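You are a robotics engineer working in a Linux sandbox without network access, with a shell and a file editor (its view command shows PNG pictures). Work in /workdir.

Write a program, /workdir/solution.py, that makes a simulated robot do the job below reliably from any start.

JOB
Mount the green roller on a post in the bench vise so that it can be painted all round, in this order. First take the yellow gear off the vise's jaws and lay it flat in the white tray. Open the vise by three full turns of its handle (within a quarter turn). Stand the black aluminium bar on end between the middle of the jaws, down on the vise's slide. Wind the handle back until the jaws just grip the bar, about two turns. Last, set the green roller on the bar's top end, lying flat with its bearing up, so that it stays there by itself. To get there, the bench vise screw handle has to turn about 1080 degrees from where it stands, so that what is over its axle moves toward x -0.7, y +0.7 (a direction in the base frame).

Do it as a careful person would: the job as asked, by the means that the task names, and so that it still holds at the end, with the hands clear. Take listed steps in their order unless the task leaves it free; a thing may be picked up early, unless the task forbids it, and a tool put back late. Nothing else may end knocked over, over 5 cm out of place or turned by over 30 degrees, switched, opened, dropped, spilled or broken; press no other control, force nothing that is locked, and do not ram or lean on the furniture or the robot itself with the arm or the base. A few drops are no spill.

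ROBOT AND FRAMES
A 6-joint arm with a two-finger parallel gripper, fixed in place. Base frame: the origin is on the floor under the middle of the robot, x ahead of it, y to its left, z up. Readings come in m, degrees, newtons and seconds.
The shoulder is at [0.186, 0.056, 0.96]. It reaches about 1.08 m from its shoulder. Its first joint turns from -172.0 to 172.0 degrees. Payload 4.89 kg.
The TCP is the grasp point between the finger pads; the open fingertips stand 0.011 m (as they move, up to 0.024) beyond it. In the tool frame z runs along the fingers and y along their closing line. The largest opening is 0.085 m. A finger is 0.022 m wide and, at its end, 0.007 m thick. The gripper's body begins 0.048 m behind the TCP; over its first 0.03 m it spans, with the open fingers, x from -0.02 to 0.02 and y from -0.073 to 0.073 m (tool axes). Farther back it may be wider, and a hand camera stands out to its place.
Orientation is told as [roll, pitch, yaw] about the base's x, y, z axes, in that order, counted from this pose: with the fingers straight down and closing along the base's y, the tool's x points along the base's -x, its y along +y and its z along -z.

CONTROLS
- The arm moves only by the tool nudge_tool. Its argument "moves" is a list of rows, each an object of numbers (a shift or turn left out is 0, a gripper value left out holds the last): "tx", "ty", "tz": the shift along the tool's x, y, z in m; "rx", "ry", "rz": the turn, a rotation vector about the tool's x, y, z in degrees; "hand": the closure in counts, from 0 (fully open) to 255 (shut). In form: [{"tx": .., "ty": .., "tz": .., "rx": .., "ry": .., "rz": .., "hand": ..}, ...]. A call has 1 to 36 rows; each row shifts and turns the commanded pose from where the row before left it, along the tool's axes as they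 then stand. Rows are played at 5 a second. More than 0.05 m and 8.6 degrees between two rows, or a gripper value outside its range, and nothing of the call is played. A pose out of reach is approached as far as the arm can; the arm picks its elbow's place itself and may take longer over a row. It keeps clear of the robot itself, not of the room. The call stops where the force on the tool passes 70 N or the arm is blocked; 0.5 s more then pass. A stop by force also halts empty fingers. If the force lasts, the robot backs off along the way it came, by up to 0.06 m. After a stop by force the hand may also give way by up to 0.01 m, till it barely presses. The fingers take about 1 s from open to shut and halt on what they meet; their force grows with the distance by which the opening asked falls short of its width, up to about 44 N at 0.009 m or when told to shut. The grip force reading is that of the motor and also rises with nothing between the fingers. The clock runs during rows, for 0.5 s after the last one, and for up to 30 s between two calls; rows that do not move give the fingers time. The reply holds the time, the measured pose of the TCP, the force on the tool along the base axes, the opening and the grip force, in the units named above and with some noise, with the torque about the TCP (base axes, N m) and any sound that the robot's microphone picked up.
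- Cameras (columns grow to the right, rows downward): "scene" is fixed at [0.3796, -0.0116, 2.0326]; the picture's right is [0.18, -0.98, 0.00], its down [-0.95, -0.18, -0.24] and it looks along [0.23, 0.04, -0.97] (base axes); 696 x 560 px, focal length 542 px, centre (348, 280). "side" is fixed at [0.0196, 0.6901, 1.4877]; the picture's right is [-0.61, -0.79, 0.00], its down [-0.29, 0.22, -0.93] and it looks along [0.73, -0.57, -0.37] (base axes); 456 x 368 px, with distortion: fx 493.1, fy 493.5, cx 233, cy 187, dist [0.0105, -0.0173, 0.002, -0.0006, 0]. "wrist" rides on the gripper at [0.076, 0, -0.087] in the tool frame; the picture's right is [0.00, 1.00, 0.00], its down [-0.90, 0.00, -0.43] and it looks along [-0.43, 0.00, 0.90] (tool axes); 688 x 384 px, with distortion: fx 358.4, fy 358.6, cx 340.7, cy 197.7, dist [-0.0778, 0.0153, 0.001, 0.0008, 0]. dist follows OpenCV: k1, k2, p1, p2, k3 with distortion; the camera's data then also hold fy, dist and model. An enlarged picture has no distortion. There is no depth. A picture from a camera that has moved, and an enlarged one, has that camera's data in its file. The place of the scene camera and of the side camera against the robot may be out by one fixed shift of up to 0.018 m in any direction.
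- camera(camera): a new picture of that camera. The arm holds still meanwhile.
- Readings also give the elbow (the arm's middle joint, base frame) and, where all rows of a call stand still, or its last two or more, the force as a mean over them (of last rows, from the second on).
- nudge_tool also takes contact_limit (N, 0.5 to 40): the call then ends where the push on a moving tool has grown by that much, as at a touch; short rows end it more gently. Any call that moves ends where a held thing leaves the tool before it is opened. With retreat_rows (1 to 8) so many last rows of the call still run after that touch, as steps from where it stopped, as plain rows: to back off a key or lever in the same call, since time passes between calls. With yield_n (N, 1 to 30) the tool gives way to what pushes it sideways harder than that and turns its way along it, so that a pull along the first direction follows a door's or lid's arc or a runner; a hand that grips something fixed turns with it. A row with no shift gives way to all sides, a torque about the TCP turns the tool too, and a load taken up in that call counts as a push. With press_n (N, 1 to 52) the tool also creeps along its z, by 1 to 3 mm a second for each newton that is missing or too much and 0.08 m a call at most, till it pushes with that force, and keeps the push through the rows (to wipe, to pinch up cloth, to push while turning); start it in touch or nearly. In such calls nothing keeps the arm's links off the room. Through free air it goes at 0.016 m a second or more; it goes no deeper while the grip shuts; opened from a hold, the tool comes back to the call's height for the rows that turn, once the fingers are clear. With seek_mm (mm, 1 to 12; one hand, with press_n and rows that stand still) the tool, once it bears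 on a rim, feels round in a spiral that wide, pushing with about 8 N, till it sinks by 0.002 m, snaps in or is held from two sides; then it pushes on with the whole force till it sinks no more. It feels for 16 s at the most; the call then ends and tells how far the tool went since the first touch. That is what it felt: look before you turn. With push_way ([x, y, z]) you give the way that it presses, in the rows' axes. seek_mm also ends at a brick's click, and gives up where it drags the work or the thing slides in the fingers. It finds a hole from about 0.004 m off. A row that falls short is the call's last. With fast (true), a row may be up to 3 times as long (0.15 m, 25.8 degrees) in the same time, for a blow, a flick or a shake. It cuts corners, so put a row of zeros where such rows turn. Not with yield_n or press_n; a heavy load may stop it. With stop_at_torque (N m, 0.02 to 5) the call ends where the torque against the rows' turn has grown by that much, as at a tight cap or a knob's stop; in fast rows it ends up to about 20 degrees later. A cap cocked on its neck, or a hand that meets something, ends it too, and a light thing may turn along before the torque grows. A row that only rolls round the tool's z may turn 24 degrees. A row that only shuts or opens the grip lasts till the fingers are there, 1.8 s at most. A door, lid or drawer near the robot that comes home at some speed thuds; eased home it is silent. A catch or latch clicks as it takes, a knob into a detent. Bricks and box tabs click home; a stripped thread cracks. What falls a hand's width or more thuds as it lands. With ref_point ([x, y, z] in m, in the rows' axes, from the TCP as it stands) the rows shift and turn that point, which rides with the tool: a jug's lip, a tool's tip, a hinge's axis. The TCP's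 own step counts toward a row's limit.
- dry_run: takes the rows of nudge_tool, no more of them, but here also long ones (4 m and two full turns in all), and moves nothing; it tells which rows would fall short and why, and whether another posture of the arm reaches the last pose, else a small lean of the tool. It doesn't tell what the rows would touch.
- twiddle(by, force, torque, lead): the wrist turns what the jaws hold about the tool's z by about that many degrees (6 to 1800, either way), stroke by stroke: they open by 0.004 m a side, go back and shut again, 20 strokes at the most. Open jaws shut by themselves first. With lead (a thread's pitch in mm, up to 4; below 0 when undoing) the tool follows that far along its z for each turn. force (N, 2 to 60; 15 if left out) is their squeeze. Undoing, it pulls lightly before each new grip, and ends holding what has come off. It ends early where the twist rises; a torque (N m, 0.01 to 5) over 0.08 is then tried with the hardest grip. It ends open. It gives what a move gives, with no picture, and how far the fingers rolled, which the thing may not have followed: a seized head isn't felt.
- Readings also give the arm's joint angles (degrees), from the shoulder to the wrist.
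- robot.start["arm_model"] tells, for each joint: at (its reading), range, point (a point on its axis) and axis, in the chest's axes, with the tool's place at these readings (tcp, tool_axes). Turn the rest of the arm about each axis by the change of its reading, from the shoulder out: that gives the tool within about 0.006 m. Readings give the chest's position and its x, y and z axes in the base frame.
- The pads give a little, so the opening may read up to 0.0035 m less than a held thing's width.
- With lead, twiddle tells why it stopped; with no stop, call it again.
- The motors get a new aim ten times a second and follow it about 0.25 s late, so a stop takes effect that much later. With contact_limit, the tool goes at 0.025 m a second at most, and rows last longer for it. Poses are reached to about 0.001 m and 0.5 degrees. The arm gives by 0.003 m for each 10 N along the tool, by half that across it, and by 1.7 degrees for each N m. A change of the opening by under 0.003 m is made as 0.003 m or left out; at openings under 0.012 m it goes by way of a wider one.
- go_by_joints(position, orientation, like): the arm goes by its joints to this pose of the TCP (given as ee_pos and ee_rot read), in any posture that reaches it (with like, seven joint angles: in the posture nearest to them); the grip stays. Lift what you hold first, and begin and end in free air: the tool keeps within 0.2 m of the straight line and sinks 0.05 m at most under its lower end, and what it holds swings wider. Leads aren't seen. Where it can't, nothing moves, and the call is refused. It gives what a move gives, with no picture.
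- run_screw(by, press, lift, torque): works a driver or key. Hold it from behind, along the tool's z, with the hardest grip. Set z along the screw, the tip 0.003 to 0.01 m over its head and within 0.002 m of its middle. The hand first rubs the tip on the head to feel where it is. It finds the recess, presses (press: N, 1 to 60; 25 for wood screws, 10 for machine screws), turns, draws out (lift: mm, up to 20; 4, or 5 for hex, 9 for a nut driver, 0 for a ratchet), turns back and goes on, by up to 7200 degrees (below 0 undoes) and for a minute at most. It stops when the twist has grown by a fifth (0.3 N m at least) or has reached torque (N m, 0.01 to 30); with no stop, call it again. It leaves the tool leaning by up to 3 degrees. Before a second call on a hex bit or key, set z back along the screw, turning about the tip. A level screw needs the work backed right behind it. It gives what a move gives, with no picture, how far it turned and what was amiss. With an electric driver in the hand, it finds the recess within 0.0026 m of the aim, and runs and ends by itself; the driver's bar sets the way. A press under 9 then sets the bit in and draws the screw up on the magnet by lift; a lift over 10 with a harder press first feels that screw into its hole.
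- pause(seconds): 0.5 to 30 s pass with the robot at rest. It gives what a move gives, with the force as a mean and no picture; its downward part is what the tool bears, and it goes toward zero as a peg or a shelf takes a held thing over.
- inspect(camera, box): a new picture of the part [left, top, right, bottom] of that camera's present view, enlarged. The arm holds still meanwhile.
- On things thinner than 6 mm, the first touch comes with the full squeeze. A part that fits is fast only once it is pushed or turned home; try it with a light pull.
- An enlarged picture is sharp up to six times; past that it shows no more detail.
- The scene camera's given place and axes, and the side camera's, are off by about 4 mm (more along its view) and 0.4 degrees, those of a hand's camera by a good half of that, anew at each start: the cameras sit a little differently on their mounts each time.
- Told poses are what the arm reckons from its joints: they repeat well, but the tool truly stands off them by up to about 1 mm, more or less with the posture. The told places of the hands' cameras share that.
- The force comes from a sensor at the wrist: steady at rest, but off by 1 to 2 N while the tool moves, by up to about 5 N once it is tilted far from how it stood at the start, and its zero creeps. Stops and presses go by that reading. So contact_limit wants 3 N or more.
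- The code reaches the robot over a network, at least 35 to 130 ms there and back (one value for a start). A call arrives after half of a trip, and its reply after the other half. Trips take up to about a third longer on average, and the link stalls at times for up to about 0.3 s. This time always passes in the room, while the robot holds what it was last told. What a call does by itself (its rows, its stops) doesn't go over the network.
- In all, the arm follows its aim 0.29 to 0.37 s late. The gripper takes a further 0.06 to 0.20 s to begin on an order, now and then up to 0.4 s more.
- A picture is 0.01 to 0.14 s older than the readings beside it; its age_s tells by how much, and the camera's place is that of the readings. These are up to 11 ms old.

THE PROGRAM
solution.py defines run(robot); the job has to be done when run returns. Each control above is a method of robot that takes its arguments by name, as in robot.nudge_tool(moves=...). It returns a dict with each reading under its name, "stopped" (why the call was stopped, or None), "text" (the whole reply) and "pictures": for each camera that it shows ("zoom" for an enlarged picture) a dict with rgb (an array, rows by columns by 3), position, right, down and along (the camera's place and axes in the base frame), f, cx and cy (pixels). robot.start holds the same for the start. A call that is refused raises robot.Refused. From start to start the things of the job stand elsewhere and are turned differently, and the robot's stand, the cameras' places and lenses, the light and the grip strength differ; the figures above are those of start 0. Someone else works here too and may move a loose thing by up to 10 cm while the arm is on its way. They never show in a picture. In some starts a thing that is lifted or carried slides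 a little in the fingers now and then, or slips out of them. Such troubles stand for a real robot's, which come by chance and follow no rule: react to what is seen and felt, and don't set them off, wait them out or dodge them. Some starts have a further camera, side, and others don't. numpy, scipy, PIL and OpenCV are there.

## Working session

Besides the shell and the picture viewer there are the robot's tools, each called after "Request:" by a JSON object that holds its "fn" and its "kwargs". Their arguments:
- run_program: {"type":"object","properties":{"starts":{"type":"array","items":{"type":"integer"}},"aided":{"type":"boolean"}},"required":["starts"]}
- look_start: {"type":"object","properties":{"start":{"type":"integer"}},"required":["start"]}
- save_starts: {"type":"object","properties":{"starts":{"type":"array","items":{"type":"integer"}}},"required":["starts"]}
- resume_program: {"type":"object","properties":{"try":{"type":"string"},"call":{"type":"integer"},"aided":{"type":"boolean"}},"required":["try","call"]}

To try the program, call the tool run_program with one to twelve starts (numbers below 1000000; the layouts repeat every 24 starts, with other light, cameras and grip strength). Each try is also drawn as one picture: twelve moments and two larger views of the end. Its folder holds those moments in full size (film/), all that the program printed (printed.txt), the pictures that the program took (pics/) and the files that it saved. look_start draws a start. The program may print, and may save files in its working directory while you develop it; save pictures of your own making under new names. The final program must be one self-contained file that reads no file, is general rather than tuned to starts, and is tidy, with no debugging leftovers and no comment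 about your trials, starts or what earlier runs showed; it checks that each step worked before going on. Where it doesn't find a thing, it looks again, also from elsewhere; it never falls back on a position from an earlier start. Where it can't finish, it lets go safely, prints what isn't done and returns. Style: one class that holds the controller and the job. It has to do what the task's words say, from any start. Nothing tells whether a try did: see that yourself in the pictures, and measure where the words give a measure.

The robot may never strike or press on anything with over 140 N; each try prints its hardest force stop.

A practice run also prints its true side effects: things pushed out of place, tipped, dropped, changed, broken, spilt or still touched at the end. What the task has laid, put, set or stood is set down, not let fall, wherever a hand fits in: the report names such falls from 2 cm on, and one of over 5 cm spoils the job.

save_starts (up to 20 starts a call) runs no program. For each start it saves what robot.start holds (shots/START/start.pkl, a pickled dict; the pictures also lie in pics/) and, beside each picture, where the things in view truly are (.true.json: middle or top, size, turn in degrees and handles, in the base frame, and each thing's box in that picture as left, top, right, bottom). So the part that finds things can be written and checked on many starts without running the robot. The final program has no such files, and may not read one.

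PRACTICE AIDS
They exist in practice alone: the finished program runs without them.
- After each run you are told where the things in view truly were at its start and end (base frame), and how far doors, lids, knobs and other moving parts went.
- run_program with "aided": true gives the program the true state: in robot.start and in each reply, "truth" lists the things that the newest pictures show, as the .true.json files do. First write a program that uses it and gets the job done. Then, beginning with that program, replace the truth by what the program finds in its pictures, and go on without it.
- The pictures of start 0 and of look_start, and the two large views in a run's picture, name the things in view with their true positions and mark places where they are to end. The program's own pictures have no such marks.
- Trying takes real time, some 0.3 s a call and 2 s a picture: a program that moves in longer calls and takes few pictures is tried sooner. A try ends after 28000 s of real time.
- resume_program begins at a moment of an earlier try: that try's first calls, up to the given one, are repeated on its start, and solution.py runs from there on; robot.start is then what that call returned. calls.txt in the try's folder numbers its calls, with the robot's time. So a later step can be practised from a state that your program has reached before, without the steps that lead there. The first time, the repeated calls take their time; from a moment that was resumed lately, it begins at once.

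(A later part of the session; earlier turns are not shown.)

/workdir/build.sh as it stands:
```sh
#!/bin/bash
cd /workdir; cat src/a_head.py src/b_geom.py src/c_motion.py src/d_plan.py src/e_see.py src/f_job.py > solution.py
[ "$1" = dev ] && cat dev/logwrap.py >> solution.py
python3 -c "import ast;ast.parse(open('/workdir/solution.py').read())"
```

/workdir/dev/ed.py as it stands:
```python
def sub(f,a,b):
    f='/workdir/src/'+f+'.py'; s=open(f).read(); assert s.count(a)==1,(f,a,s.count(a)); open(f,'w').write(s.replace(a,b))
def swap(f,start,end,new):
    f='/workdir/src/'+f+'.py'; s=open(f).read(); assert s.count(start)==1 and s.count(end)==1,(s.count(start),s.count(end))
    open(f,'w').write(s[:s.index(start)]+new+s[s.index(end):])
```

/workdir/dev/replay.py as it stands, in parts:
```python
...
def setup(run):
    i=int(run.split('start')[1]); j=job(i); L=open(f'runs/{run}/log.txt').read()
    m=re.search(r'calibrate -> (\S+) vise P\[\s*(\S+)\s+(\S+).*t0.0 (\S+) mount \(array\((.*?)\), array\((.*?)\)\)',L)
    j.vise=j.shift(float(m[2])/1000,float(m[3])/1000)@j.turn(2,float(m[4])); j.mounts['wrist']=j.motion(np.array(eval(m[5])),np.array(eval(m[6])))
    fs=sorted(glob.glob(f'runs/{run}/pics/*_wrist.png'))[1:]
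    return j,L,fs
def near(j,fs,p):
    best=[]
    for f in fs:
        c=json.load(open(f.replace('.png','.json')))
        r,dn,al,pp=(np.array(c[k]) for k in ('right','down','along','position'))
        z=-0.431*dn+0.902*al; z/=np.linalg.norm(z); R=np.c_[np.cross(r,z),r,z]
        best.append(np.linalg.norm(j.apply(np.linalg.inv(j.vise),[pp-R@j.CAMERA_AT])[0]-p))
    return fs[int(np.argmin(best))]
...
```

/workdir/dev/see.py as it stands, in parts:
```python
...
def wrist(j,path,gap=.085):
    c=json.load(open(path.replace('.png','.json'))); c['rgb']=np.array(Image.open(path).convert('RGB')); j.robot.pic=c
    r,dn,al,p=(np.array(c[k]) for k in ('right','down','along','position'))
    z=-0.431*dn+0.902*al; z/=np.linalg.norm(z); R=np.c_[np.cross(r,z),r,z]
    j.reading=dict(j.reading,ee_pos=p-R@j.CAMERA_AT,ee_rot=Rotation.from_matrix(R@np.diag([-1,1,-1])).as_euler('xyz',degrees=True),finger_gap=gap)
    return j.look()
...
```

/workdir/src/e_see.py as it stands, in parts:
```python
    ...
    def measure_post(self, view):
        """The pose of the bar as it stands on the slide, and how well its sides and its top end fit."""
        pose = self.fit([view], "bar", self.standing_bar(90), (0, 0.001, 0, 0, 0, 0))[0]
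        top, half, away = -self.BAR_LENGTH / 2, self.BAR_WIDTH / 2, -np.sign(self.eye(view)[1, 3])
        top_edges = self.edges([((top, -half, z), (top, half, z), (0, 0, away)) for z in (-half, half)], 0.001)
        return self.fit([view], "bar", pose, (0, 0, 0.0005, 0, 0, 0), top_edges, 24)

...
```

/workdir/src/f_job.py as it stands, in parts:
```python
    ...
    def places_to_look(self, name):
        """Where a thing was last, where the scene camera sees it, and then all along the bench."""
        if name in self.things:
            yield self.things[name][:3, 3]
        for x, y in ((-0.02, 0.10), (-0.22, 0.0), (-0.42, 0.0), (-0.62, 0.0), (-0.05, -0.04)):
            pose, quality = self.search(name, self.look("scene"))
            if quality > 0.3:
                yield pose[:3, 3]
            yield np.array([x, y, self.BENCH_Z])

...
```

Request:
{"fn": "run_program", "kwargs": {"starts": [11,12,13,14,15,16]}}

```text
start 11: the program ran to its end; ended at 253 s after 100 calls; force stops 0; side effects: none; picture: runs/017_start11/film.png
truly, at the start (base frame, m): printed gear middle [0.615, -0.445, 1.051], turned -135.0 degrees; flake tray top [1.044, -0.008, 0.889], turned 47.0 degrees; bench vise screw handle middle [0.553, -0.501, 0.927], turned to 360.0 degrees (shut -1080.0, open 5400.0); profile offcut middle [0.827, -0.242, 0.895], turned 166.0 degrees; bench vise jaws top [0.61, -0.444, 0.977], turned -135.0 degrees; printed roller middle [0.962, -0.099, 0.893], turned -135.0 degrees
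truly, at the end (base frame, m): printed gear middle [1.049, -0.013, 0.898], turned -97.0 degrees; flake tray top [1.044, -0.008, 0.889], turned 47.0 degrees; bench vise screw handle middle [0.535, -0.489, 0.932], turned to 691.3 degrees (shut -1080.0, open 5400.0); profile offcut middle [0.606, -0.446, 1.025], turned 134.0 degrees; bench vise jaws top [0.61, -0.444, 0.977], turned -135.0 degrees; printed roller middle [0.606, -0.445, 1.093], turned -165.0 degrees; second printed roller bearing middle [0.606, -0.445, 1.104], slid to 0.0 (shut 0.0, open 0.006); bench vise jaw middle [0.626, -0.427, 0.965], slid to 0.0077 (shut -0.012, open 0.06); green-trim printer print button middle [0.911, -0.527, 1.296], slid to -0.0 (shut 0.0, open 0.003); green-trim printer home button middle [0.93, -0.508, 1.296], slid to -0.0 (shut 0.0, open 0.003); green-trim printer unload button middle [0.949, -0.489, 1.296], slid to -0.0 (shut 0.0, open 0.003); green-trim printer load button middle [0.968, -0.47, 1.296], slid to -0.0 (shut 0.0, open 0.003); green-trim printer heat button middle [0.987, -0.451, 1.296], slid to -0.0 (shut 0.0, open 0.003)
truly, parts that move: bench vise screw handle turns from -1080 (shut) to 5400 (open) degrees: 360 at the start, 360 to 1438.4 on the way, 691.3 at the end; bench vise jaw slides from -12 (shut) to 60 (open) mm: 4 at the start, 4 to 16 on the way, 7.7 at the end; green-trim printer print button slides from 0 (shut) to 3 (open) mm: -0 at the start, -0 to -0 on the way, -0 at the end; green-trim printer home button slides from 0 (shut) to 3 (open) mm: -0 at the start, -0 to -0 on the way, -0 at the end; green-trim printer unload button slides from 0 (shut) to 3 (open) mm: -0 at the start, -0 to -0 on the way, -0 at the end; green-trim printer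 print head slides from -80 (shut) to 140 (open) mm: 0 at the start, 0 to 0 on the way, 0 at the end; green-trim printer load button slides from 0 (shut) to 3 (open) mm: -0 at the start, -0 to -0 on the way, -0 at the end; green-trim printer heat button slides from 0 (shut) to 3 (open) mm: -0 at the start, -0 to -0 on the way, -0 at the end
The roller is mounted on the bar.

start 12: the program ran to its end; ended at 362 s after 146 calls; force stops 0; side effects: none; picture: runs/017_start12/film.png
truly, at the start (base frame, m): printed gear middle [0.27, -0.5, 1.051], turned 180.0 degrees; flake tray top [0.88, -0.505, 0.889], turned -90.0 degrees; bench vise screw handle middle [0.186, -0.495, 0.927], turned to 360.0 degrees (shut -1080.0, open 5400.0); profile offcut middle [0.522, -0.524, 0.895], turned 146.0 degrees; printed roller middle [0.76, -0.5, 0.893], turned 180.0 degrees; bench vise jaw middle [0.294, -0.495, 0.965], slid to 0.004 (shut -0.012, open 0.06)
truly, at the end (base frame, m): printed gear middle [0.879, -0.507, 0.898], turned -131.0 degrees; flake tray top [0.88, -0.505, 0.889], turned -90.0 degrees; bench vise screw handle middle [0.183, -0.474, 0.932], turned to 691.0 degrees (shut -1080.0, open 5400.0); profile offcut middle [0.263, -0.495, 1.025], turned 89.0 degrees; printed roller middle [0.264, -0.496, 1.093], turned 128.0 degrees; second printed roller bearing middle [0.264, -0.496, 1.104], slid to 0.0 (shut 0.0, open 0.006); bench vise jaw middle [0.29, -0.495, 0.965], slid to 0.0077 (shut -0.012, open 0.06); green-trim printer print button middle [0.421, -0.767, 1.296], slid to -0.0 (shut 0.0, open 0.003); green-trim printer home button middle [0.448, -0.767, 1.296], slid to -0.0 (shut 0.0, open 0.003); green-trim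 printer unload button middle [0.475, -0.767, 1.296], slid to -0.0 (shut 0.0, open 0.003); green-trim printer load button middle [0.502, -0.767, 1.296], slid to -0.0 (shut 0.0, open 0.003); green-trim printer heat button middle [0.529, -0.767, 1.296], slid to -0.0 (shut 0.0, open 0.003); green-trim printer print head middle [0.545, -0.734, 1.103], slid to 0.0 (shut -0.08, open 0.14); test cube middle [0.515, -0.675, 0.973], turned -170.0 degrees; green-trim printer gantry middle [0.565, -0.756, 1.1], slid to -0.0 (shut -0.09, open 0.095); green-trim printer bed middle [0.515, -0.705, 0.954], slid to -0.0 (shut -0.02, open 0.12)
truly, parts that move: bench vise screw handle turns from -1080 (shut) to 5400 (open) degrees: 360 at the start, 360 to 1440.7 on the way, 691 at the end; bench vise jaw slides from -12 (shut) to 60 (open) mm: 4 at the start, 4 to 16 on the way, 7.7 at the end; green-trim printer print button slides from 0 (shut) to 3 (open) mm: -0 at the start, -0 to -0 on the way, -0 at the end; green-trim printer home button slides from 0 (shut) to 3 (open) mm: -0 at the start, -0 to -0 on the way, -0 at the end; green-trim printer unload button slides from 0 (shut) to 3 (open) mm: -0 at the start, -0 to -0 on the way, -0 at the end; green-trim printer print head slides from -80 (shut) to 140 (open) mm: 0 at the start, 0 to 0 on the way, 0 at the end; green-trim printer load button slides from 0 (shut) to 3 (open) mm: -0 at the start, -0 to -0 on the way, -0 at the end; green-trim printer heat button slides from 0 (shut) to 3 (open) mm: -0 at the start, -0 to -0 on the way, -0 at the end
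The roller is mounted on the bar.

start 13: the program ran to its end; ended at 259 s after 101 calls; force stops 0; side effects: none; picture: runs/017_start13/film.png
truly, at the start (base frame, m): printed gear middle [0.615, -0.092, 1.051], turned -135.0 degrees; flake tray top [1.05, 0.336, 0.889], turned -45.0 degrees; bench vise screw handle middle [0.553, -0.147, 0.927], turned to 360.0 degrees (shut -1080.0, open 5400.0); profile offcut middle [0.817, 0.135, 0.895], turned 85.0 degrees; bench vise jaws top [0.61, -0.09, 0.977], turned -135.0 degrees; printed roller middle [0.962, 0.255, 0.893], turned -135.0 degrees; bench vise jaw middle [0.629, -0.071, 0.965], slid to 0.004 (shut -0.012, open 0.06); green-trim printer print button middle [0.911, -0.174, 1.296], slid to -0.0 (shut 0.0, open 0.003); green-trim printer home button middle [0.93, -0.154, 1.296], slid to -0.0 (shut 0.0, open 0.003); green-trim printer unload button middle [0.949, -0.135, 1.296], slid to -0.0 (shut 0.0, open 0.003)
truly, at the end (base frame, m): printed gear middle [1.048, 0.334, 0.898], turned 153.0 degrees; flake tray top [1.05, 0.336, 0.889], turned -45.0 degrees; bench vise screw handle middle [0.535, -0.135, 0.932], turned to 690.5 degrees (shut -1080.0, open 5400.0); profile offcut middle [0.606, -0.092, 1.025], turned 135.0 degrees; bench vise jaws top [0.61, -0.09, 0.977], turned -135.0 degrees; printed roller middle [0.607, -0.093, 1.093], turned 165.0 degrees; second printed roller bearing middle [0.607, -0.093, 1.104], slid to 0.0 (shut 0.0, open 0.006); bench vise jaw middle [0.626, -0.074, 0.965], slid to 0.0077 (shut -0.012, open 0.06); green-trim printer print button middle [0.911, -0.174, 1.296], slid to -0.0 (shut 0.0, open 0.003); green-trim printer home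 button middle [0.93, -0.154, 1.296], slid to -0.0 (shut 0.0, open 0.003); green-trim printer unload button middle [0.949, -0.135, 1.296], slid to -0.0 (shut 0.0, open 0.003); green-trim printer load button middle [0.968, -0.116, 1.296], slid to -0.0 (shut 0.0, open 0.003); green-trim printer heat button middle [0.987, -0.097, 1.296], slid to -0.0 (shut 0.0, open 0.003); green-trim printer print head middle [0.975, -0.063, 1.103], slid to 0.0 (shut -0.08, open 0.14); test cube middle [0.912, -0.042, 0.973], turned -125.0 degrees; green-trim printer gantry middle [1.005, -0.063, 1.1], slid to -0.0 (shut -0.09, open 0.095)
truly, parts that move: bench vise screw handle turns from -1080 (shut) to 5400 (open) degrees: 360 at the start, 360 to 1438.6 on the way, 690.5 at the end; bench vise jaw slides from -12 (shut) to 60 (open) mm: 4 at the start, 4 to 16 on the way, 7.7 at the end; green-trim printer print button slides from 0 (shut) to 3 (open) mm: -0 at the start, -0 to -0 on the way, -0 at the end; green-trim printer home button slides from 0 (shut) to 3 (open) mm: -0 at the start, -0 to -0 on the way, -0 at the end; green-trim printer unload button slides from 0 (shut) to 3 (open) mm: -0 at the start, -0 to -0 on the way, -0 at the end; green-trim printer print head slides from -80 (shut) to 140 (open) mm: 0 at the start, 0 to 0 on the way, 0 at the end; green-trim printer load button slides from 0 (shut) to 3 (open) mm: -0 at the start, -0 to -0 on the way, -0 at the end; green-trim printer heat button slides from 0 (shut) to 3 (open) mm: -0 at the start, -0 to -0 on the way, -0 at the end
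The roller is mounted on the bar.

start 14: the program ran to its end; ended at 335 s after 131 calls; force stops 0; side effects: none; picture: runs/017_start14/film.png
truly, at the start (base frame, m): printed gear middle [0.615, -0.163, 1.051], turned -135.0 degrees; flake tray top [1.05, 0.265, 0.889], turned -45.0 degrees; bench vise screw handle middle [0.553, -0.218, 0.927], turned to 360.0 degrees (shut -1080.0, open 5400.0); profile offcut middle [0.871, 0.042, 0.895], turned -166.0 degrees; printed roller middle [0.962, 0.184, 0.893], turned -135.0 degrees; bench vise jaw middle [0.629, -0.142, 0.965], slid to 0.004 (shut -0.012, open 0.06)
truly, at the end (base frame, m): printed gear middle [1.054, 0.261, 0.898], turned -68.0 degrees; flake tray top [1.05, 0.265, 0.889], turned -45.0 degrees; bench vise screw handle middle [0.536, -0.206, 0.932], turned to 691.9 degrees (shut -1080.0, open 5400.0); profile offcut middle [0.607, -0.164, 1.025], turned 137.0 degrees; printed roller middle [0.607, -0.164, 1.093], turned -165.0 degrees; second printed roller bearing middle [0.607, -0.164, 1.104], slid to 0.0 (shut 0.0, open 0.006); bench vise jaw middle [0.626, -0.145, 0.965], slid to 0.0077 (shut -0.012, open 0.06); green-trim printer print button middle [0.911, -0.244, 1.296], slid to -0.0 (shut 0.0, open 0.003); green-trim printer home button middle [0.93, -0.225, 1.296], slid to -0.0 (shut 0.0, open 0.003); green-trim printer unload button middle [0.949, -0.206, 1.296], slid to -0.0 (shut 0.0, open 0.003); green-trim printer load button middle [0.968, -0.187, 1.296], slid to -0.0 (shut 0.0, open 0.003); green-trim printer heat button middle [0.987, -0.168, 1.296], slid to -0.0 (shut 0.0, open 0.003); green-trim printer print head middle [0.975, -0.134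, 1.103], slid to 0.0 (shut -0.08, open 0.14); test cube middle [0.912, -0.113, 0.973], turned -125.0 degrees; green-trim printer gantry middle [1.005, -0.134, 1.1], slid to -0.0 (shut -0.09, open 0.095); green-trim printer power switch middle [0.899, -0.367, 0.96], turned to -12.0 degrees (shut -12.0, open 12.0)
truly, parts that move: bench vise screw handle turns from -1080 (shut) to 5400 (open) degrees: 360 at the start, 360 to 1439.5 on the way, 691.9 at the end; bench vise jaw slides from -12 (shut) to 60 (open) mm: 4 at the start, 4 to 16 on the way, 7.7 at the end; green-trim printer print button slides from 0 (shut) to 3 (open) mm: -0 at the start, -0 to -0 on the way, -0 at the end; green-trim printer home button slides from 0 (shut) to 3 (open) mm: -0 at the start, -0 to -0 on the way, -0 at the end; green-trim printer unload button slides from 0 (shut) to 3 (open) mm: -0 at the start, -0 to -0 on the way, -0 at the end; green-trim printer print head slides from -80 (shut) to 140 (open) mm: 0 at the start, 0 to 0 on the way, 0 at the end; green-trim printer load button slides from 0 (shut) to 3 (open) mm: -0 at the start, -0 to -0 on the way, -0 at the end; green-trim printer heat button slides from 0 (shut) to 3 (open) mm: -0 at the start, -0 to -0 on the way, -0 at the end
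The roller is mounted on the bar.

start 15: the program ran to its end; ended at 258 s after 101 calls; force stops 0; side effects: none; picture: runs/017_start15/film.png
truly, at the start (base frame, m): printed gear middle [0.6, 0.27, 1.051], turned -90.0 degrees; flake tray top [0.605, 0.88, 0.889], turned 0.0 degrees; bench vise screw handle middle [0.595, 0.186, 0.927], turned to 360.0 degrees (shut -1080.0, open 5400.0); profile offcut middle [0.58, 0.524, 0.895], turned -53.0 degrees; bench vise jaws top [0.595, 0.267, 0.977], turned -90.0 degrees; printed roller middle [0.6, 0.76, 0.893], turned -90.0 degrees
truly, at the end (base frame, m): printed gear middle [0.604, 0.864, 0.898], turned -124.0 degrees; flake tray top [0.605, 0.88, 0.889], turned 0.0 degrees; bench vise screw handle middle [0.574, 0.183, 0.932], turned to 691.0 degrees (shut -1080.0, open 5400.0); profile offcut middle [0.594, 0.263, 1.025], turned -178.0 degrees; bench vise jaws top [0.595, 0.267, 0.977], turned -90.0 degrees; printed roller middle [0.595, 0.263, 1.093], turned -135.0 degrees; second printed roller bearing middle [0.595, 0.263, 1.104], slid to 0.0 (shut 0.0, open 0.006); bench vise jaw middle [0.595, 0.29, 0.965], slid to 0.0077 (shut -0.012, open 0.06); green-trim printer print button middle [0.867, 0.421, 1.296], slid to -0.0 (shut 0.0, open 0.003); green-trim printer home button middle [0.867, 0.448, 1.296], slid to -0.0 (shut 0.0, open 0.003); green-trim printer unload button middle [0.867, 0.475, 1.296], slid to -0.0 (shut 0.0, open 0.003); green-trim printer load button middle [0.867, 0.502, 1.296], slid to -0.0 (shut 0.0, open 0.003); green-trim printer heat button middle [0.867, 0.529, 1.296], slid to -0.0 (shut 0.0, open 0.003); green-trim printer print head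 middle [0.834, 0.545, 1.103], slid to 0.0 (shut -0.08, open 0.14); test cube middle [0.775, 0.515, 0.973], turned -80.0 degrees; green-trim printer gantry middle [0.856, 0.565, 1.1], slid to -0.0 (shut -0.09, open 0.095)
truly, parts that move: bench vise screw handle turns from -1080 (shut) to 5400 (open) degrees: 360 at the start, 360 to 1438.6 on the way, 691 at the end; bench vise jaw slides from -12 (shut) to 60 (open) mm: 4 at the start, 4 to 16 on the way, 7.7 at the end; green-trim printer print button slides from 0 (shut) to 3 (open) mm: -0 at the start, -0 to -0 on the way, -0 at the end; green-trim printer home button slides from 0 (shut) to 3 (open) mm: -0 at the start, -0 to -0 on the way, -0 at the end; green-trim printer unload button slides from 0 (shut) to 3 (open) mm: -0 at the start, -0 to -0 on the way, -0 at the end; green-trim printer print head slides from -80 (shut) to 140 (open) mm: 0 at the start, 0 to 0 on the way, 0 at the end; green-trim printer load button slides from 0 (shut) to 3 (open) mm: -0 at the start, -0 to -0 on the way, -0 at the end; green-trim printer heat button slides from 0 (shut) to 3 (open) mm: -0 at the start, -0 to -0 on the way, -0 at the end
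The roller is mounted on the bar.

start 16: the program ran to its end; ended at 285 s after 106 calls; force stops 0; side effects: none; picture: runs/017_start16/film.png
truly, at the start (base frame, m): printed gear middle [0.32, -0.55, 1.051], turned 180.0 degrees; flake tray top [0.998, -0.536, 0.889], turned 84.0 degrees; bench vise screw handle middle [0.236, -0.545, 0.927], turned to 360.0 degrees (shut -1080.0, open 5400.0); profile offcut middle [0.58, -0.571, 0.895], turned 47.0 degrees; bench vise jaws top [0.317, -0.545, 0.977], turned 180.0 degrees; printed roller middle [0.81, -0.55, 0.893], turned 180.0 degrees; bench vise jaw middle [0.344, -0.545, 0.965], slid to 0.004 (shut -0.012, open 0.06)
truly, at the end (base frame, m): printed gear middle [0.986, -0.536, 0.898], turned -130.0 degrees; flake tray top [0.998, -0.536, 0.889], turned 84.0 degrees; bench vise screw handle middle [0.233, -0.524, 0.932], turned to 690.8 degrees (shut -1080.0, open 5400.0); profile offcut middle [0.313, -0.544, 1.025], turned -90.0 degrees; bench vise jaws top [0.317, -0.545, 0.977], turned 180.0 degrees; printed roller middle [0.314, -0.544, 1.093], turned 150.0 degrees; second printed roller bearing middle [0.314, -0.545, 1.104], slid to 0.0 (shut 0.0, open 0.006); bench vise jaw middle [0.34, -0.545, 0.965], slid to 0.0077 (shut -0.012, open 0.06); green-trim printer print button middle [0.471, -0.817, 1.296], slid to -0.0 (shut 0.0, open 0.003); green-trim printer home button middle [0.498, -0.817, 1.296], slid to -0.0 (shut 0.0, open 0.003); green-trim printer unload button middle [0.525, -0.817, 1.296], slid to -0.0 (shut 0.0, open 0.003); green-trim printer load button middle [0.552, -0.817, 1.296], slid to -0.0 (shut 0.0, open 0.003); green-trim printer heat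 button middle [0.579, -0.817, 1.296], slid to -0.0 (shut 0.0, open 0.003); green-trim printer print head middle [0.595, -0.784, 1.103], slid to 0.0 (shut -0.08, open 0.14); test cube middle [0.565, -0.725, 0.973], turned -170.0 degrees; green-trim printer gantry middle [0.615, -0.806, 1.1], slid to -0.0 (shut -0.09, open 0.095)
truly, parts that move: bench vise screw handle turns from -1080 (shut) to 5400 (open) degrees: 360 at the start, 360 to 1440.2 on the way, 690.8 at the end; bench vise jaw slides from -12 (shut) to 60 (open) mm: 4 at the start, 4 to 16 on the way, 7.7 at the end; green-trim printer print button slides from 0 (shut) to 3 (open) mm: -0 at the start, -0 to -0 on the way, -0 at the end; green-trim printer home button slides from 0 (shut) to 3 (open) mm: -0 at the start, -0 to -0 on the way, -0 at the end; green-trim printer unload button slides from 0 (shut) to 3 (open) mm: -0 at the start, -0 to -0 on the way, -0 at the end; green-trim printer print head slides from -80 (shut) to 140 (open) mm: 0 at the start, 0 to 0 on the way, 0 at the end; green-trim printer load button slides from 0 (shut) to 3 (open) mm: -0 at the start, -0 to -0 on the way, -0 at the end; green-trim printer heat button slides from 0 (shut) to 3 (open) mm: -0 at the start, -0 to -0 on the way, -0 at the end
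The roller is mounted on the bar.
```

```bash
cd /workdir; python3 dev/brief.py 017; cat > dev/t.py <<'E'
import sys; sys.path.insert(0,'/workdir/dev')
from replay import *
for run in sorted(glob.glob('runs/01[67]_*')):
    run=run[5:]; j,L,fs=setup(run); out=[]
    con=j.contrast; qs=[]
    def f2(*a,**k): r=con(*a,**k); qs.append(r); return r
    j.contrast=f2
    for m in re.finditer(r'look_at \((\S+), 0, 1.042\) (bar|none) .*tool P\[\s*(\S+)\s+(\S+)\s+(\S+?)\s*\]',L):
        if m[2]=='none':
            k=[n for n,f in enumerate(fs) if f==near(j,fs[:14],np.array([float(m[k]) for k in (3,4,5)])/1000)][0]; f=fs[k]
        else: f=near(j,fs[14:] if '017' in run else fs,np.array([float(m[k]) for k in (3,4,5)])/1000)
        v=wrist(j,f)
        j.handle_angle=(2*float(m[1])-.016)/.004*360
        p,q=j.measure_post(v); c=qs[-1].reshape(2,-1).mean(1); out.append(f"{m[2]} {f[-13:-10]} {1000*p[0,3]:.1f},{1000*p[1,3]:.1f} q{c[0]:.2f},{c[1]:.2f}")
    print(run,' | '.join(out))
E
python3 dev/t.py
```

```text
== 11 cal 0.52 err -1.0,0.2,-0.5 |gear dz0.3 gap17.5 gap29.0 |bar dz-1.5 post0.52 post0.58 |roller dz0.1 
     push -0.0 1.0 -0.0 1.2 1.8 -0.1 2.8 3.3 3.9
== 12 cal 0.53 err -0.4,0.1,-0.4 |gear dz0.5 gap17.2 gap28.9 |bar dz0.6 |bar slid dz-1.5 |bar dz1.8 post0.54 post0.39 |roller LOST#125 |roller dz-0.2 
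     push 0.9 1.5 1.8 0.4 2.2 2.6 3.2 2.8 4.3
== 13 cal 0.43 err -1.1,1.3,-0.3 |gear dz0.2 gap17.4 gap29.1 |bar dz2.5 post0.51 post0.58 |roller dz-0.3 
     push 1.1 0.8 1.6 -0.6 2.2 1.9 2.4 2.5 2.8
== 14 cal 0.50 err -0.2,0.3,0.2 |gear dz-0.5 gap17.4 gap29.1 |bar dz0.5 |bar slid dz-2.6 |bar dz-0.4 post0.54 post0.55 |roller dz0.8 
     push 1.0 1.5 1.6 -0.0 2.1 2.7 2.9 2.9 3.5
== 15 cal 0.53 err -1.3,0.3,-0.2 |gear dz0.6 gap17.2 gap29.0 |bar dz0.0 post0.58 post0.59 |roller dz1.6 
     push 0.8 1.1 0.8 1.7 2.2 2.0 2.8 0.6 2.9
== 16 cal 0.50 err 0.0,0.9,-0.3 MOVED-gear |gear dz0.0 gap17.5 gap29.0 |bar dz0.0 post0.51 post0.51 |roller dz-0.3 
     push 1.3 0.9 2.5 2.0 2.1 3.1 1.8 3.4 2.9
016_start1 bar 088 14.6,2.4 q0.66,0.39 | bar 116 9.8,2.0 q0.73,0.41
016_start10 bar 091 13.6,0.5 q0.78,0.37 | bar 119 9.8,-0.4 q0.81,0.36
016_start3 bar 075 13.0,2.7 q0.73,0.29 | bar 103 9.8,3.3 q0.78,0.26
016_start4 bar 128 14.2,-2.7 q0.75,0.44 | bar 154 9.8,-2.7 q0.75,0.48
016_start5 bar 079 14.2,-0.0 q0.73,0.45 | bar 107 9.7,0.0 q0.64,0.41
016_start9 bar 095 15.0,-4.0 q0.76,0.38 | bar 123 9.8,-4.0 q0.80,0.42
017_start11 none 056 11.8,9.2 q0.02,0.00 | bar 079 14.5,-1.3 q0.76,0.29 | bar 107 9.3,-1.3 q0.80,0.35
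017_start12 none 058 16.0,-8.0 q0.01,0.02 | bar 115 13.5,1.4 q0.82,0.26 | bar 144 9.4,0.6 q0.61,0.19
017_start13 none 057 12.0,-8.2 q-0.00,0.01 | bar 081 14.0,-1.5 q0.72,0.30 | bar 109 10.2,-1.0 q0.73,0.43
017_start14 none 058 12.4,-3.8 q0.01,0.02 | bar 115 13.0,0.2 q0.76,0.31 | bar 142 10.1,-0.0 q0.74,0.35
017_start15 none 056 13.0,-8.8 q0.01,0.02 | bar 080 15.2,-0.5 q0.75,0.40 | bar 108 10.4,-0.4 q0.77,0.41
017_start16 none 065 11.6,11.0 q0.01,0.01 | bar 087 12.6,-0.5 q0.76,0.26 | bar 115 10.1,-0.0 q0.81,0.22
```

```bash
cd /workdir && sed -i 's/            if quality > 0.3:\n                self.things\["bar"\], self.post/XX/' src/f_job.py && python3 - <<'E'
import sys; sys.path.insert(0,'dev')
from ed import *
sub('f_job','''            if quality > 0.3:
                self.things["bar"], self.post''','''            if quality > 0.2:
                self.things["bar"], self.post''')
s=open('/workdir/dev/logwrap.py').read(); open('/workdir/dev/logwrap.py','w').write(s[:s.index('\n\n_open = ')])
E
./build.sh dev; grep -B4 -A8 "has_lost_load -> True" runs/017_start12/log.txt | cut -c1-200; grep -A3 "has_slid -> True" runs/017_start1[24]/log.txt | cut -c22-200
```

```text
     #119 [310] refine roller P[-487.     1.8  885. ] y0 t0.0 -> (P[-487.     4.1  885. ] y0 t0.0, 0.8581)  (0.0s)
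   #119 [310] has_moved roller -> False  (0.1s)
 #121 [315] take roller -> (arr(29, 4, 4), P[   9.7    0.7 1107.2] y-83 t0.0, True) grip [ 0.   0.  22.2] load P[-487.7    2.3  885.9] y135 t0.1 gap 0.0484 30.0N (1.1s)
   #123 STOP stopped in row 13: the held thing left the tool; the commanded pose is [-0.1 -0.1  0.3] 0.0112
   #125 [323] has_lost_load -> True  (0.0s)
 #125 [323] deliver -> False  (0.0s)
     #128 [330] look_at [-0.2673 -0.0005  0.885 ] roller -> wrist tool P[-237.9    7.9  994.2] y-165 t25.1 (0.1s)
     #128 [330] search roller -> (P[-322.9    5.4  885. ] y0 t0.0, 0.9627)  (0.1s)
     #130 [332] look_at [-0.3229  0.0054  0.885 ] roller -> wrist tool P[-294.8   12.2 1053.7] y-165 t24.9 (0.1s)
     #130 [332] search roller -> (P[-323.4    5.6  885. ] y0 t0.0, 0.964)  (0.1s)
   #130 [332] find roller -> P[-323.4    5.6  885. ] y0 t0.0  (0.3s)
   #130 [332] plan_transfer roller -> (P[-324.2    6.6  908.8] y-53 t10.0, arr(22, 4, 4), P[   9.5    2.  1108.8] y-83 t10.0, True)  (0.7s)
     #133 [338] refine roller P[-323.4    5.6  885. ] y0 t0.0 -> (P[-323.1    7.1  885. ] y0 t0.0, 0.7844)  (0.0s)
txt:   #65 [173] has_slid -> True grip [37.2 -0.  27.8] load P[  14.3    2.1 1122.6] y-94 t89.1 gap 0.0200 30.7N (0.1s)
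txt-   #65 [173] plan_release -> None  (0.0s)
txt-   #65 [173] plan_release -> (arr(30, 4, 4), P[-269.6    0.8  915.3] y-165 t10.9)  (0.1s)
txt-     #69 STOP stopped in row 15: the force on the tool changed by as much as was ask [ 0.2 -0.7  0.7] 0.02

txt:   #66 [180] has_slid -> True grip [37.4 -0.  27.5] load P[  13.9    0.4 1124. ] y-169 t89.9 gap 0.0201 26.6N (0.1s)
txt-   #66 [180] plan_release -> None  (0.0s)
txt-   #66 [180] plan_release -> (arr(30, 4, 4), P[-269.7    0.8  915.4] y-165 t10.2)  (0.1s)
txt-     #70 STOP stopped in row 15: the force on the tool changed by as much as was ask [ 0.1 -0.8  0.9] 0.0201
```

Request:
{"fn": "run_program", "kwargs": {"starts": [17,18,19,20,21,22,23]}}

```text
start 17: the program ran to its end; ended at 61 s after 26 calls; force stops 0; side effects: gear doesn't lie flat; picture: runs/018_start17/film.png
truly, at the start (base frame, m): printed gear middle [0.22, -0.75, 1.051], turned -180.0 degrees; flake tray top [0.83, -0.755, 0.889], turned -90.0 degrees; bench vise screw handle middle [0.137, -0.745, 0.927], turned to 360.0 degrees (shut -1080.0, open 5400.0); profile offcut middle [0.461, -0.72, 0.895], turned -6.0 degrees; printed roller middle [0.71, -0.75, 0.893], turned -180.0 degrees
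truly, at the end (base frame, m): printed gear middle [0.663, -0.766, 0.902], turned -148.0 degrees; bench vise screw handle middle [0.137, -0.745, 0.927], turned to 360.0 degrees (shut -1080.0, open 5400.0); profile offcut middle [0.461, -0.72, 0.895], turned -6.0 degrees; bench vise jaws top [0.217, -0.745, 0.977], turned -180.0 degrees; printed roller middle [0.71, -0.75, 0.893], turned -180.0 degrees; second printed roller bearing middle [0.71, -0.75, 0.904], slid to 0.0 (shut 0.0, open 0.006); flake tray middle [0.83, -0.755, 0.905], turned -90.0 degrees; test cube middle [0.465, -0.925, 0.973], turned -170.0 degrees; green-trim printer bed middle [0.465, -0.955, 0.954], slid to -0.0 (shut -0.02, open 0.12); green-trim printer print head middle [0.495, -0.984, 1.103], slid to 0.0 (shut -0.08, open 0.14); green-trim printer gantry middle [0.516, -1.006, 1.1], slid to -0.0 (shut -0.09, open 0.095); green-trim printer feed tube middle [0.593, -0.943, 1.244]; cube printer right levelling wheel middle [0.885, -0.955, 0.961], turned to 180.0 degrees (shut 0.0, open 270.0); green-trim printer head cable middle [0.544, -1.079, 1.102]; cube printer print button middle [0.966, -0.87, 0.933], slid to -0.0 (shut 0.0, open 0.003); bench vise jaw middle [0.244, -0.745, 0.965], slid to 0.004 (shut -0.012, open 0.06)
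truly, parts that move: bench vise screw handle turns from -1080 (shut) to 5400 (open) degrees: 360 at the start, 360 to 360 on the way, 360 at the end; bench vise jaw slides from -12 (shut) to 60 (open) mm: 4 at the start, 4 to 4 on the way, 4 at the end; green-trim printer print button slides from 0 (shut) to 3 (open) mm: -0 at the start, -0 to -0 on the way, -0 at the end; green-trim printer home button slides from 0 (shut) to 3 (open) mm: -0 at the start, -0 to -0 on the way, -0 at the end; green-trim printer unload button slides from 0 (shut) to 3 (open) mm: -0 at the start, -0 to -0 on the way, -0 at the end; green-trim printer print head slides from -80 (shut) to 140 (open) mm: 0 at the start, 0 to 0 on the way, 0 at the end; green-trim printer load button slides from 0 (shut) to 3 (open) mm: -0 at the start, -0 to -0 on the way, -0 at the end; green-trim printer heat button slides from 0 (shut) to 3 (open) mm: -0 at the start, -0 to -0 on the way, -0 at the end
Stopped: the arm cannot bring the gear from where it lies to its place. Not done: lay the gear in the tray; open the vise by three turns; stand the bar between the jaws; wind the jaws onto the bar; set the roller on the bar.

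start 18: the program ran to its end; ended at 344 s after 147 calls; force stops 0; side effects: none; picture: runs/018_start18/film.png
truly, at the start (base frame, m): printed gear middle [0.37, -0.5, 1.051], turned -180.0 degrees; flake tray top [0.98, -0.505, 0.889], turned -90.0 degrees; bench vise screw handle middle [0.287, -0.495, 0.927], turned to 360.0 degrees (shut -1080.0, open 5400.0); profile offcut middle [0.62, -0.484, 0.895], turned 43.0 degrees; bench vise jaws top [0.367, -0.495, 0.977], turned -180.0 degrees; printed roller middle [0.86, -0.5, 0.893], turned -180.0 degrees; bench vise jaw middle [0.394, -0.495, 0.965], slid to 0.004 (shut -0.012, open 0.06)
truly, at the end (base frame, m): printed gear middle [0.982, -0.506, 0.898], turned -88.0 degrees; flake tray top [0.98, -0.505, 0.889], turned -90.0 degrees; bench vise screw handle middle [0.283, -0.473, 0.932], turned to 690.2 degrees (shut -1080.0, open 5400.0); profile offcut middle [0.363, -0.494, 1.025], turned -90.0 degrees; bench vise jaws top [0.367, -0.495, 0.977], turned -180.0 degrees; printed roller middle [0.363, -0.493, 1.093], turned 150.0 degrees; second printed roller bearing middle [0.363, -0.493, 1.104], slid to 0.0 (shut 0.0, open 0.006); bench vise jaw middle [0.391, -0.495, 0.965], slid to 0.0077 (shut -0.012, open 0.06); green-trim printer print button middle [0.521, -0.767, 1.296], slid to -0.0 (shut 0.0, open 0.003); green-trim printer home button middle [0.548, -0.767, 1.296], slid to -0.0 (shut 0.0, open 0.003); green-trim printer unload button middle [0.575, -0.767, 1.296], slid to -0.0 (shut 0.0, open 0.003); green-trim printer load button middle [0.602, -0.767, 1.296], slid to -0.0 (shut 0.0, open 0.003); green-trim printer heat button middle [0.629, -0.767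, 1.296], slid to -0.0 (shut 0.0, open 0.003); green-trim printer print head middle [0.645, -0.734, 1.103], slid to 0.0 (shut -0.08, open 0.14); test cube middle [0.615, -0.675, 0.973], turned -170.0 degrees
truly, parts that move: bench vise screw handle turns from -1080 (shut) to 5400 (open) degrees: 360 at the start, 360 to 1440.8 on the way, 690.2 at the end; bench vise jaw slides from -12 (shut) to 60 (open) mm: 4 at the start, 4 to 16 on the way, 7.7 at the end; green-trim printer print button slides from 0 (shut) to 3 (open) mm: -0 at the start, -0 to -0 on the way, -0 at the end; green-trim printer home button slides from 0 (shut) to 3 (open) mm: -0 at the start, -0 to -0 on the way, -0 at the end; green-trim printer unload button slides from 0 (shut) to 3 (open) mm: -0 at the start, -0 to -0 on the way, -0 at the end; green-trim printer print head slides from -80 (shut) to 140 (open) mm: 0 at the start, 0 to 0 on the way, 0 at the end; green-trim printer load button slides from 0 (shut) to 3 (open) mm: -0 at the start, -0 to -0 on the way, -0 at the end; green-trim printer heat button slides from 0 (shut) to 3 (open) mm: -0 at the start, -0 to -0 on the way, -0 at the end
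The roller is mounted on the bar.

start 19: the program ran to its end; ended at 69 s after 28 calls; force stops 0; side effects: none; picture: runs/018_start19/film.png
truly, at the start (base frame, m): printed gear middle [0.27, -0.8, 1.051], turned -180.0 degrees; flake tray top [0.964, -0.796, 0.889], turned -65.0 degrees; bench vise screw handle middle [0.187, -0.795, 0.927], turned to 360.0 degrees (shut -1080.0, open 5400.0); profile offcut middle [0.635, -0.776, 0.895], turned -139.0 degrees; printed roller middle [0.76, -0.8, 0.893], turned -180.0 degrees
truly, at the end (base frame, m): printed gear middle [0.27, -0.8, 1.051], turned -180.0 degrees; flake tray top [0.964, -0.796, 0.889], turned -65.0 degrees; bench vise screw handle middle [0.187, -0.795, 0.927], turned to 360.0 degrees (shut -1080.0, open 5400.0); profile offcut middle [0.635, -0.776, 0.895], turned -139.0 degrees; printed roller middle [0.76, -0.8, 0.893], turned -180.0 degrees; bench vise jaw middle [0.294, -0.795, 0.965], slid to 0.004 (shut -0.012, open 0.06); green-trim printer print button middle [0.421, -1.067, 1.296], slid to -0.0 (shut 0.0, open 0.003); green-trim printer home button middle [0.448, -1.067, 1.296], slid to -0.0 (shut 0.0, open 0.003); green-trim printer unload button middle [0.475, -1.067, 1.296], slid to -0.0 (shut 0.0, open 0.003); test cube middle [0.515, -0.975, 0.973], turned -170.0 degrees; green-trim printer load button middle [0.502, -1.067, 1.296], slid to -0.0 (shut 0.0, open 0.003); green-trim printer print head middle [0.545, -1.034, 1.103], slid to 0.0 (shut -0.08, open 0.14); green-trim printer heat button middle [0.529, -1.067, 1.296], slid to -0.0 (shut 0.0, open 0.003); green-trim printer bed middle [0.515, -1.005, 0.954], slid to -0.0 (shut -0.02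, open 0.12); green-trim printer gantry middle [0.566, -1.056, 1.1], slid to -0.0 (shut -0.09, open 0.095)
truly, parts that move: bench vise screw handle turns from -1080 (shut) to 5400 (open) degrees: 360 at the start, 360 to 360 on the way, 360 at the end; bench vise jaw slides from -12 (shut) to 60 (open) mm: 4 at the start, 4 to 4 on the way, 4 at the end; green-trim printer print button slides from 0 (shut) to 3 (open) mm: -0 at the start, -0 to -0 on the way, -0 at the end; green-trim printer home button slides from 0 (shut) to 3 (open) mm: -0 at the start, -0 to -0 on the way, -0 at the end; green-trim printer print head slides from -80 (shut) to 140 (open) mm: 0 at the start, 0 to 0 on the way, 0 at the end; green-trim printer unload button slides from 0 (shut) to 3 (open) mm: -0 at the start, -0 to -0 on the way, -0 at the end; green-trim printer load button slides from 0 (shut) to 3 (open) mm: -0 at the start, -0 to -0 on the way, -0 at the end; green-trim printer heat button slides from 0 (shut) to 3 (open) mm: -0 at the start, -0 to -0 on the way, -0 at the end
Stopped: the arm cannot bring the gear from where it lies to its place. Not done: lay the gear in the tray; open the vise by three turns; stand the bar between the jaws; wind the jaws onto the bar; set the roller on the bar.

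start 20: the program ran to its end; ended at 316 s after 124 calls; force stops 0; side effects: none; picture: runs/018_start20/film.png
truly, at the start (base frame, m): printed gear middle [0.42, -0.45, 1.051], turned -180.0 degrees; flake tray top [1.048, -0.438, 0.889], turned -97.0 degrees; bench vise screw handle middle [0.337, -0.445, 0.927], turned to 360.0 degrees (shut -1080.0, open 5400.0); profile offcut middle [0.76, -0.425, 0.895], turned 42.0 degrees; bench vise jaws top [0.417, -0.445, 0.977], turned -180.0 degrees; printed roller middle [0.91, -0.45, 0.893], turned -180.0 degrees; bench vise jaw middle [0.444, -0.445, 0.965], slid to 0.004 (shut -0.012, open 0.06)
truly, at the end (base frame, m): printed gear middle [1.037, -0.437, 0.898], turned -170.0 degrees; flake tray top [1.048, -0.438, 0.889], turned -97.0 degrees; bench vise screw handle middle [0.333, -0.423, 0.933], turned to 689.5 degrees (shut -1080.0, open 5400.0); profile offcut middle [0.413, -0.442, 1.025], turned 90.0 degrees; bench vise jaws top [0.417, -0.445, 0.977], turned -180.0 degrees; printed roller middle [0.412, -0.44, 1.093], turned 68.0 degrees; second printed roller bearing middle [0.412, -0.44, 1.104], slid to 0.0 (shut 0.0, open 0.006); green-trim printer print button middle [0.571, -0.717, 1.296], slid to -0.0 (shut 0.0, open 0.003); bench vise jaw middle [0.441, -0.445, 0.965], slid to 0.0077 (shut -0.012, open 0.06); green-trim printer home button middle [0.598, -0.717, 1.296], slid to -0.0 (shut 0.0, open 0.003); green-trim printer unload button middle [0.625, -0.717, 1.296], slid to -0.0 (shut 0.0, open 0.003); green-trim printer load button middle [0.652, -0.717, 1.296], slid to -0.0 (shut 0.0, open 0.003); green-trim printer heat button middle [0.679, -0.717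, 1.296], slid to -0.0 (shut 0.0, open 0.003); green-trim printer print head middle [0.695, -0.684, 1.103], slid to 0.0 (shut -0.08, open 0.14); green-trim printer feed tube middle [0.793, -0.643, 1.244]; green-trim printer gantry middle [0.716, -0.706, 1.1], slid to -0.0 (shut -0.09, open 0.095)
truly, parts that move: bench vise screw handle turns from -1080 (shut) to 5400 (open) degrees: 360 at the start, 360 to 1438.8 on the way, 689.5 at the end; bench vise jaw slides from -12 (shut) to 60 (open) mm: 4 at the start, 4 to 16 on the way, 7.7 at the end; green-trim printer print button slides from 0 (shut) to 3 (open) mm: -0 at the start, -0 to -0 on the way, -0 at the end; green-trim printer home button slides from 0 (shut) to 3 (open) mm: -0 at the start, -0 to -0 on the way, -0 at the end; green-trim printer unload button slides from 0 (shut) to 3 (open) mm: -0 at the start, -0 to -0 on the way, -0 at the end; green-trim printer print head slides from -80 (shut) to 140 (open) mm: 0 at the start, 0 to 0 on the way, 0 at the end; green-trim printer load button slides from 0 (shut) to 3 (open) mm: -0 at the start, -0 to -0 on the way, -0 at the end; green-trim printer heat button slides from 0 (shut) to 3 (open) mm: -0 at the start, -0 to -0 on the way, -0 at the end
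The roller is mounted on the bar.

start 21: the program ran to its end; ended at 279 s after 114 calls; force stops 0; side effects: none; picture: runs/018_start21/film.png
truly, at the start (base frame, m): printed gear middle [0.32, -0.55, 1.051], turned 180.0 degrees; flake tray top [0.92, -0.547, 0.889], turned -13.0 degrees; bench vise screw handle middle [0.236, -0.545, 0.927], turned to 360.0 degrees (shut -1080.0, open 5400.0); profile offcut middle [0.569, -0.522, 0.895], turned 148.0 degrees; bench vise jaws top [0.317, -0.545, 0.977], turned 180.0 degrees; printed roller middle [0.81, -0.55, 0.893], turned 180.0 degrees
truly, at the end (base frame, m): printed gear middle [0.917, -0.555, 0.898], turned 127.0 degrees; flake tray top [0.92, -0.547, 0.889], turned -13.0 degrees; bench vise screw handle middle [0.233, -0.524, 0.932], turned to 691.3 degrees (shut -1080.0, open 5400.0); profile offcut middle [0.313, -0.546, 1.025], turned 90.0 degrees; bench vise jaws top [0.317, -0.545, 0.977], turned 180.0 degrees; printed roller middle [0.314, -0.546, 1.093], turned 135.0 degrees; second printed roller bearing middle [0.314, -0.546, 1.104], slid to 0.0 (shut 0.0, open 0.006); bench vise jaw middle [0.34, -0.545, 0.965], slid to 0.0077 (shut -0.012, open 0.06); green-trim printer print button middle [0.471, -0.817, 1.296], slid to -0.0 (shut 0.0, open 0.003); green-trim printer home button middle [0.498, -0.817, 1.296], slid to -0.0 (shut 0.0, open 0.003); green-trim printer unload button middle [0.525, -0.817, 1.296], slid to -0.0 (shut 0.0, open 0.003); green-trim printer load button middle [0.552, -0.817, 1.296], slid to -0.0 (shut 0.0, open 0.003); green-trim printer heat button middle [0.579, -0.817, 1.296], slid to -0.0 (shut 0.0, open 0.003); green-trim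 printer print head middle [0.595, -0.784, 1.103], slid to 0.0 (shut -0.08, open 0.14); test cube middle [0.565, -0.725, 0.973], turned -170.0 degrees; green-trim printer gantry middle [0.615, -0.806, 1.1], slid to -0.0 (shut -0.09, open 0.095)
truly, parts that move: bench vise screw handle turns from -1080 (shut) to 5400 (open) degrees: 360 at the start, 360 to 1440.1 on the way, 691.3 at the end; bench vise jaw slides from -12 (shut) to 60 (open) mm: 4 at the start, 4 to 16 on the way, 7.7 at the end; green-trim printer print button slides from 0 (shut) to 3 (open) mm: -0 at the start, -0 to -0 on the way, -0 at the end; green-trim printer home button slides from 0 (shut) to 3 (open) mm: -0 at the start, -0 to -0 on the way, -0 at the end; green-trim printer unload button slides from 0 (shut) to 3 (open) mm: -0 at the start, -0 to -0 on the way, -0 at the end; green-trim printer print head slides from -80 (shut) to 140 (open) mm: 0 at the start, 0 to 0 on the way, 0 at the end; green-trim printer load button slides from 0 (shut) to 3 (open) mm: -0 at the start, -0 to -0 on the way, -0 at the end; green-trim printer heat button slides from 0 (shut) to 3 (open) mm: -0 at the start, -0 to -0 on the way, -0 at the end
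The roller is mounted on the bar.

start 22: the program ran to its end; ended at 285 s after 107 calls; force stops 0; side effects: none; picture: runs/018_start22/film.png
truly, at the start (base frame, m): printed gear middle [0.42, -0.45, 1.051], turned -180.0 degrees; flake tray top [1.03, -0.455, 0.889], turned -90.0 degrees; bench vise screw handle middle [0.337, -0.445, 0.927], turned to 360.0 degrees (shut -1080.0, open 5400.0); profile offcut middle [0.767, -0.476, 0.895], turned 16.0 degrees; printed roller middle [0.91, -0.45, 0.893], turned -180.0 degrees
truly, at the end (base frame, m): printed gear middle [1.032, -0.456, 0.898], turned -98.0 degrees; flake tray top [1.03, -0.455, 0.889], turned -90.0 degrees; bench vise screw handle middle [0.333, -0.424, 0.932], turned to 690.8 degrees (shut -1080.0, open 5400.0); profile offcut middle [0.413, -0.445, 1.025], turned -91.0 degrees; printed roller middle [0.413, -0.445, 1.093], turned 152.0 degrees; second printed roller bearing middle [0.413, -0.445, 1.104], slid to 0.0 (shut 0.0, open 0.006); bench vise jaw middle [0.441, -0.445, 0.965], slid to 0.0077 (shut -0.012, open 0.06); green-trim printer print head middle [0.695, -0.684, 1.103], slid to 0.0 (shut -0.08, open 0.14); green-trim printer feed tube middle [0.793, -0.643, 1.244]; test cube middle [0.665, -0.625, 0.973], turned -170.0 degrees
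truly, parts that move: bench vise screw handle turns from -1080 (shut) to 5400 (open) degrees: 360 at the start, 360 to 1440 on the way, 690.8 at the end; bench vise jaw slides from -12 (shut) to 60 (open) mm: 4 at the start, 4 to 16 on the way, 7.7 at the end; green-trim printer print head slides from -80 (shut) to 140 (open) mm: 0 at the start, 0 to 0 on the way, 0 at the end; green-trim printer bed slides from -20 (shut) to 120 (open) mm: -0 at the start, -0 to -0 on the way, -0 at the end; green-trim printer gantry slides from -90 (shut) to 95 (open) mm: -0 at the start, -0 to -0 on the way, -0 at the end; second printed roller bearing slides from 0 (shut) to 6 (open) mm: 0 at the start, 0 to 0 on the way, 0 at the end; cube printer power switch turns from -12 (shut) to 12 (open) degrees: -12 at the start, -12 to -12 on the way, -12 at the end; cube printer print button slides from 0 (shut) to 3 (open) mm: -0 at the start, -0 to -0 on the way, -0 at the end
The roller is mounted on the bar.

start 23: the program ran to its end; ended at 260 s after 98 calls; force stops 0; side effects: none; picture: runs/018_start23/film.png
truly, at the start (base frame, m): printed gear middle [0.37, -0.5, 1.051], turned 180.0 degrees; flake tray top [0.98, -0.505, 0.889], turned -90.0 degrees; bench vise screw handle middle [0.286, -0.495, 0.927], turned to 360.0 degrees (shut -1080.0, open 5400.0); profile offcut middle [0.645, -0.533, 0.895], turned 8.0 degrees; bench vise jaws top [0.367, -0.495, 0.977], turned 180.0 degrees; printed roller middle [0.86, -0.5, 0.893], turned 180.0 degrees
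truly, at the end (base frame, m): printed gear middle [0.981, -0.506, 0.898], turned -135.0 degrees; flake tray top [0.98, -0.505, 0.889], turned -90.0 degrees; bench vise screw handle middle [0.283, -0.474, 0.932], turned to 690.2 degrees (shut -1080.0, open 5400.0); profile offcut middle [0.363, -0.493, 1.025], turned 90.0 degrees; bench vise jaws top [0.367, -0.495, 0.977], turned 180.0 degrees; printed roller middle [0.362, -0.494, 1.093], turned 150.0 degrees; second printed roller bearing middle [0.362, -0.494, 1.104], slid to 0.0 (shut 0.0, open 0.006); bench vise jaw middle [0.39, -0.495, 0.965], slid to 0.0077 (shut -0.012, open 0.06); green-trim printer print button middle [0.521, -0.767, 1.296], slid to -0.0 (shut 0.0, open 0.003); green-trim printer home button middle [0.548, -0.767, 1.296], slid to -0.0 (shut 0.0, open 0.003); green-trim printer unload button middle [0.575, -0.767, 1.296], slid to -0.0 (shut 0.0, open 0.003); green-trim printer load button middle [0.602, -0.767, 1.296], slid to -0.0 (shut 0.0, open 0.003); green-trim printer heat button middle [0.629, -0.767, 1.296], slid to -0.0 (shut 0.0, open 0.003); green-trim printer print head middle [0.645, -0.734, 1.103], slid to 0.0 (shut -0.08, open 0.14); test cube middle [0.615, -0.675, 0.973], turned -170.0 degrees
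truly, parts that move: bench vise screw handle turns from -1080 (shut) to 5400 (open) degrees: 360 at the start, 360 to 1441.2 on the way, 690.2 at the end; bench vise jaw slides from -12 (shut) to 60 (open) mm: 4 at the start, 4 to 16 on the way, 7.7 at the end; green-trim printer print button slides from 0 (shut) to 3 (open) mm: -0 at the start, -0 to -0 on the way, -0 at the end; green-trim printer home button slides from 0 (shut) to 3 (open) mm: -0 at the start, -0 to -0 on the way, -0 at the end; green-trim printer unload button slides from 0 (shut) to 3 (open) mm: -0 at the start, -0 to -0 on the way, -0 at the end; green-trim printer print head slides from -80 (shut) to 140 (open) mm: 0 at the start, 0 to 0 on the way, 0 at the end; green-trim printer load button slides from 0 (shut) to 3 (open) mm: -0 at the start, -0 to -0 on the way, -0 at the end; green-trim printer heat button slides from 0 (shut) to 3 (open) mm: -0 at the start, -0 to -0 on the way, -0 at the end
The roller is mounted on the bar.
```

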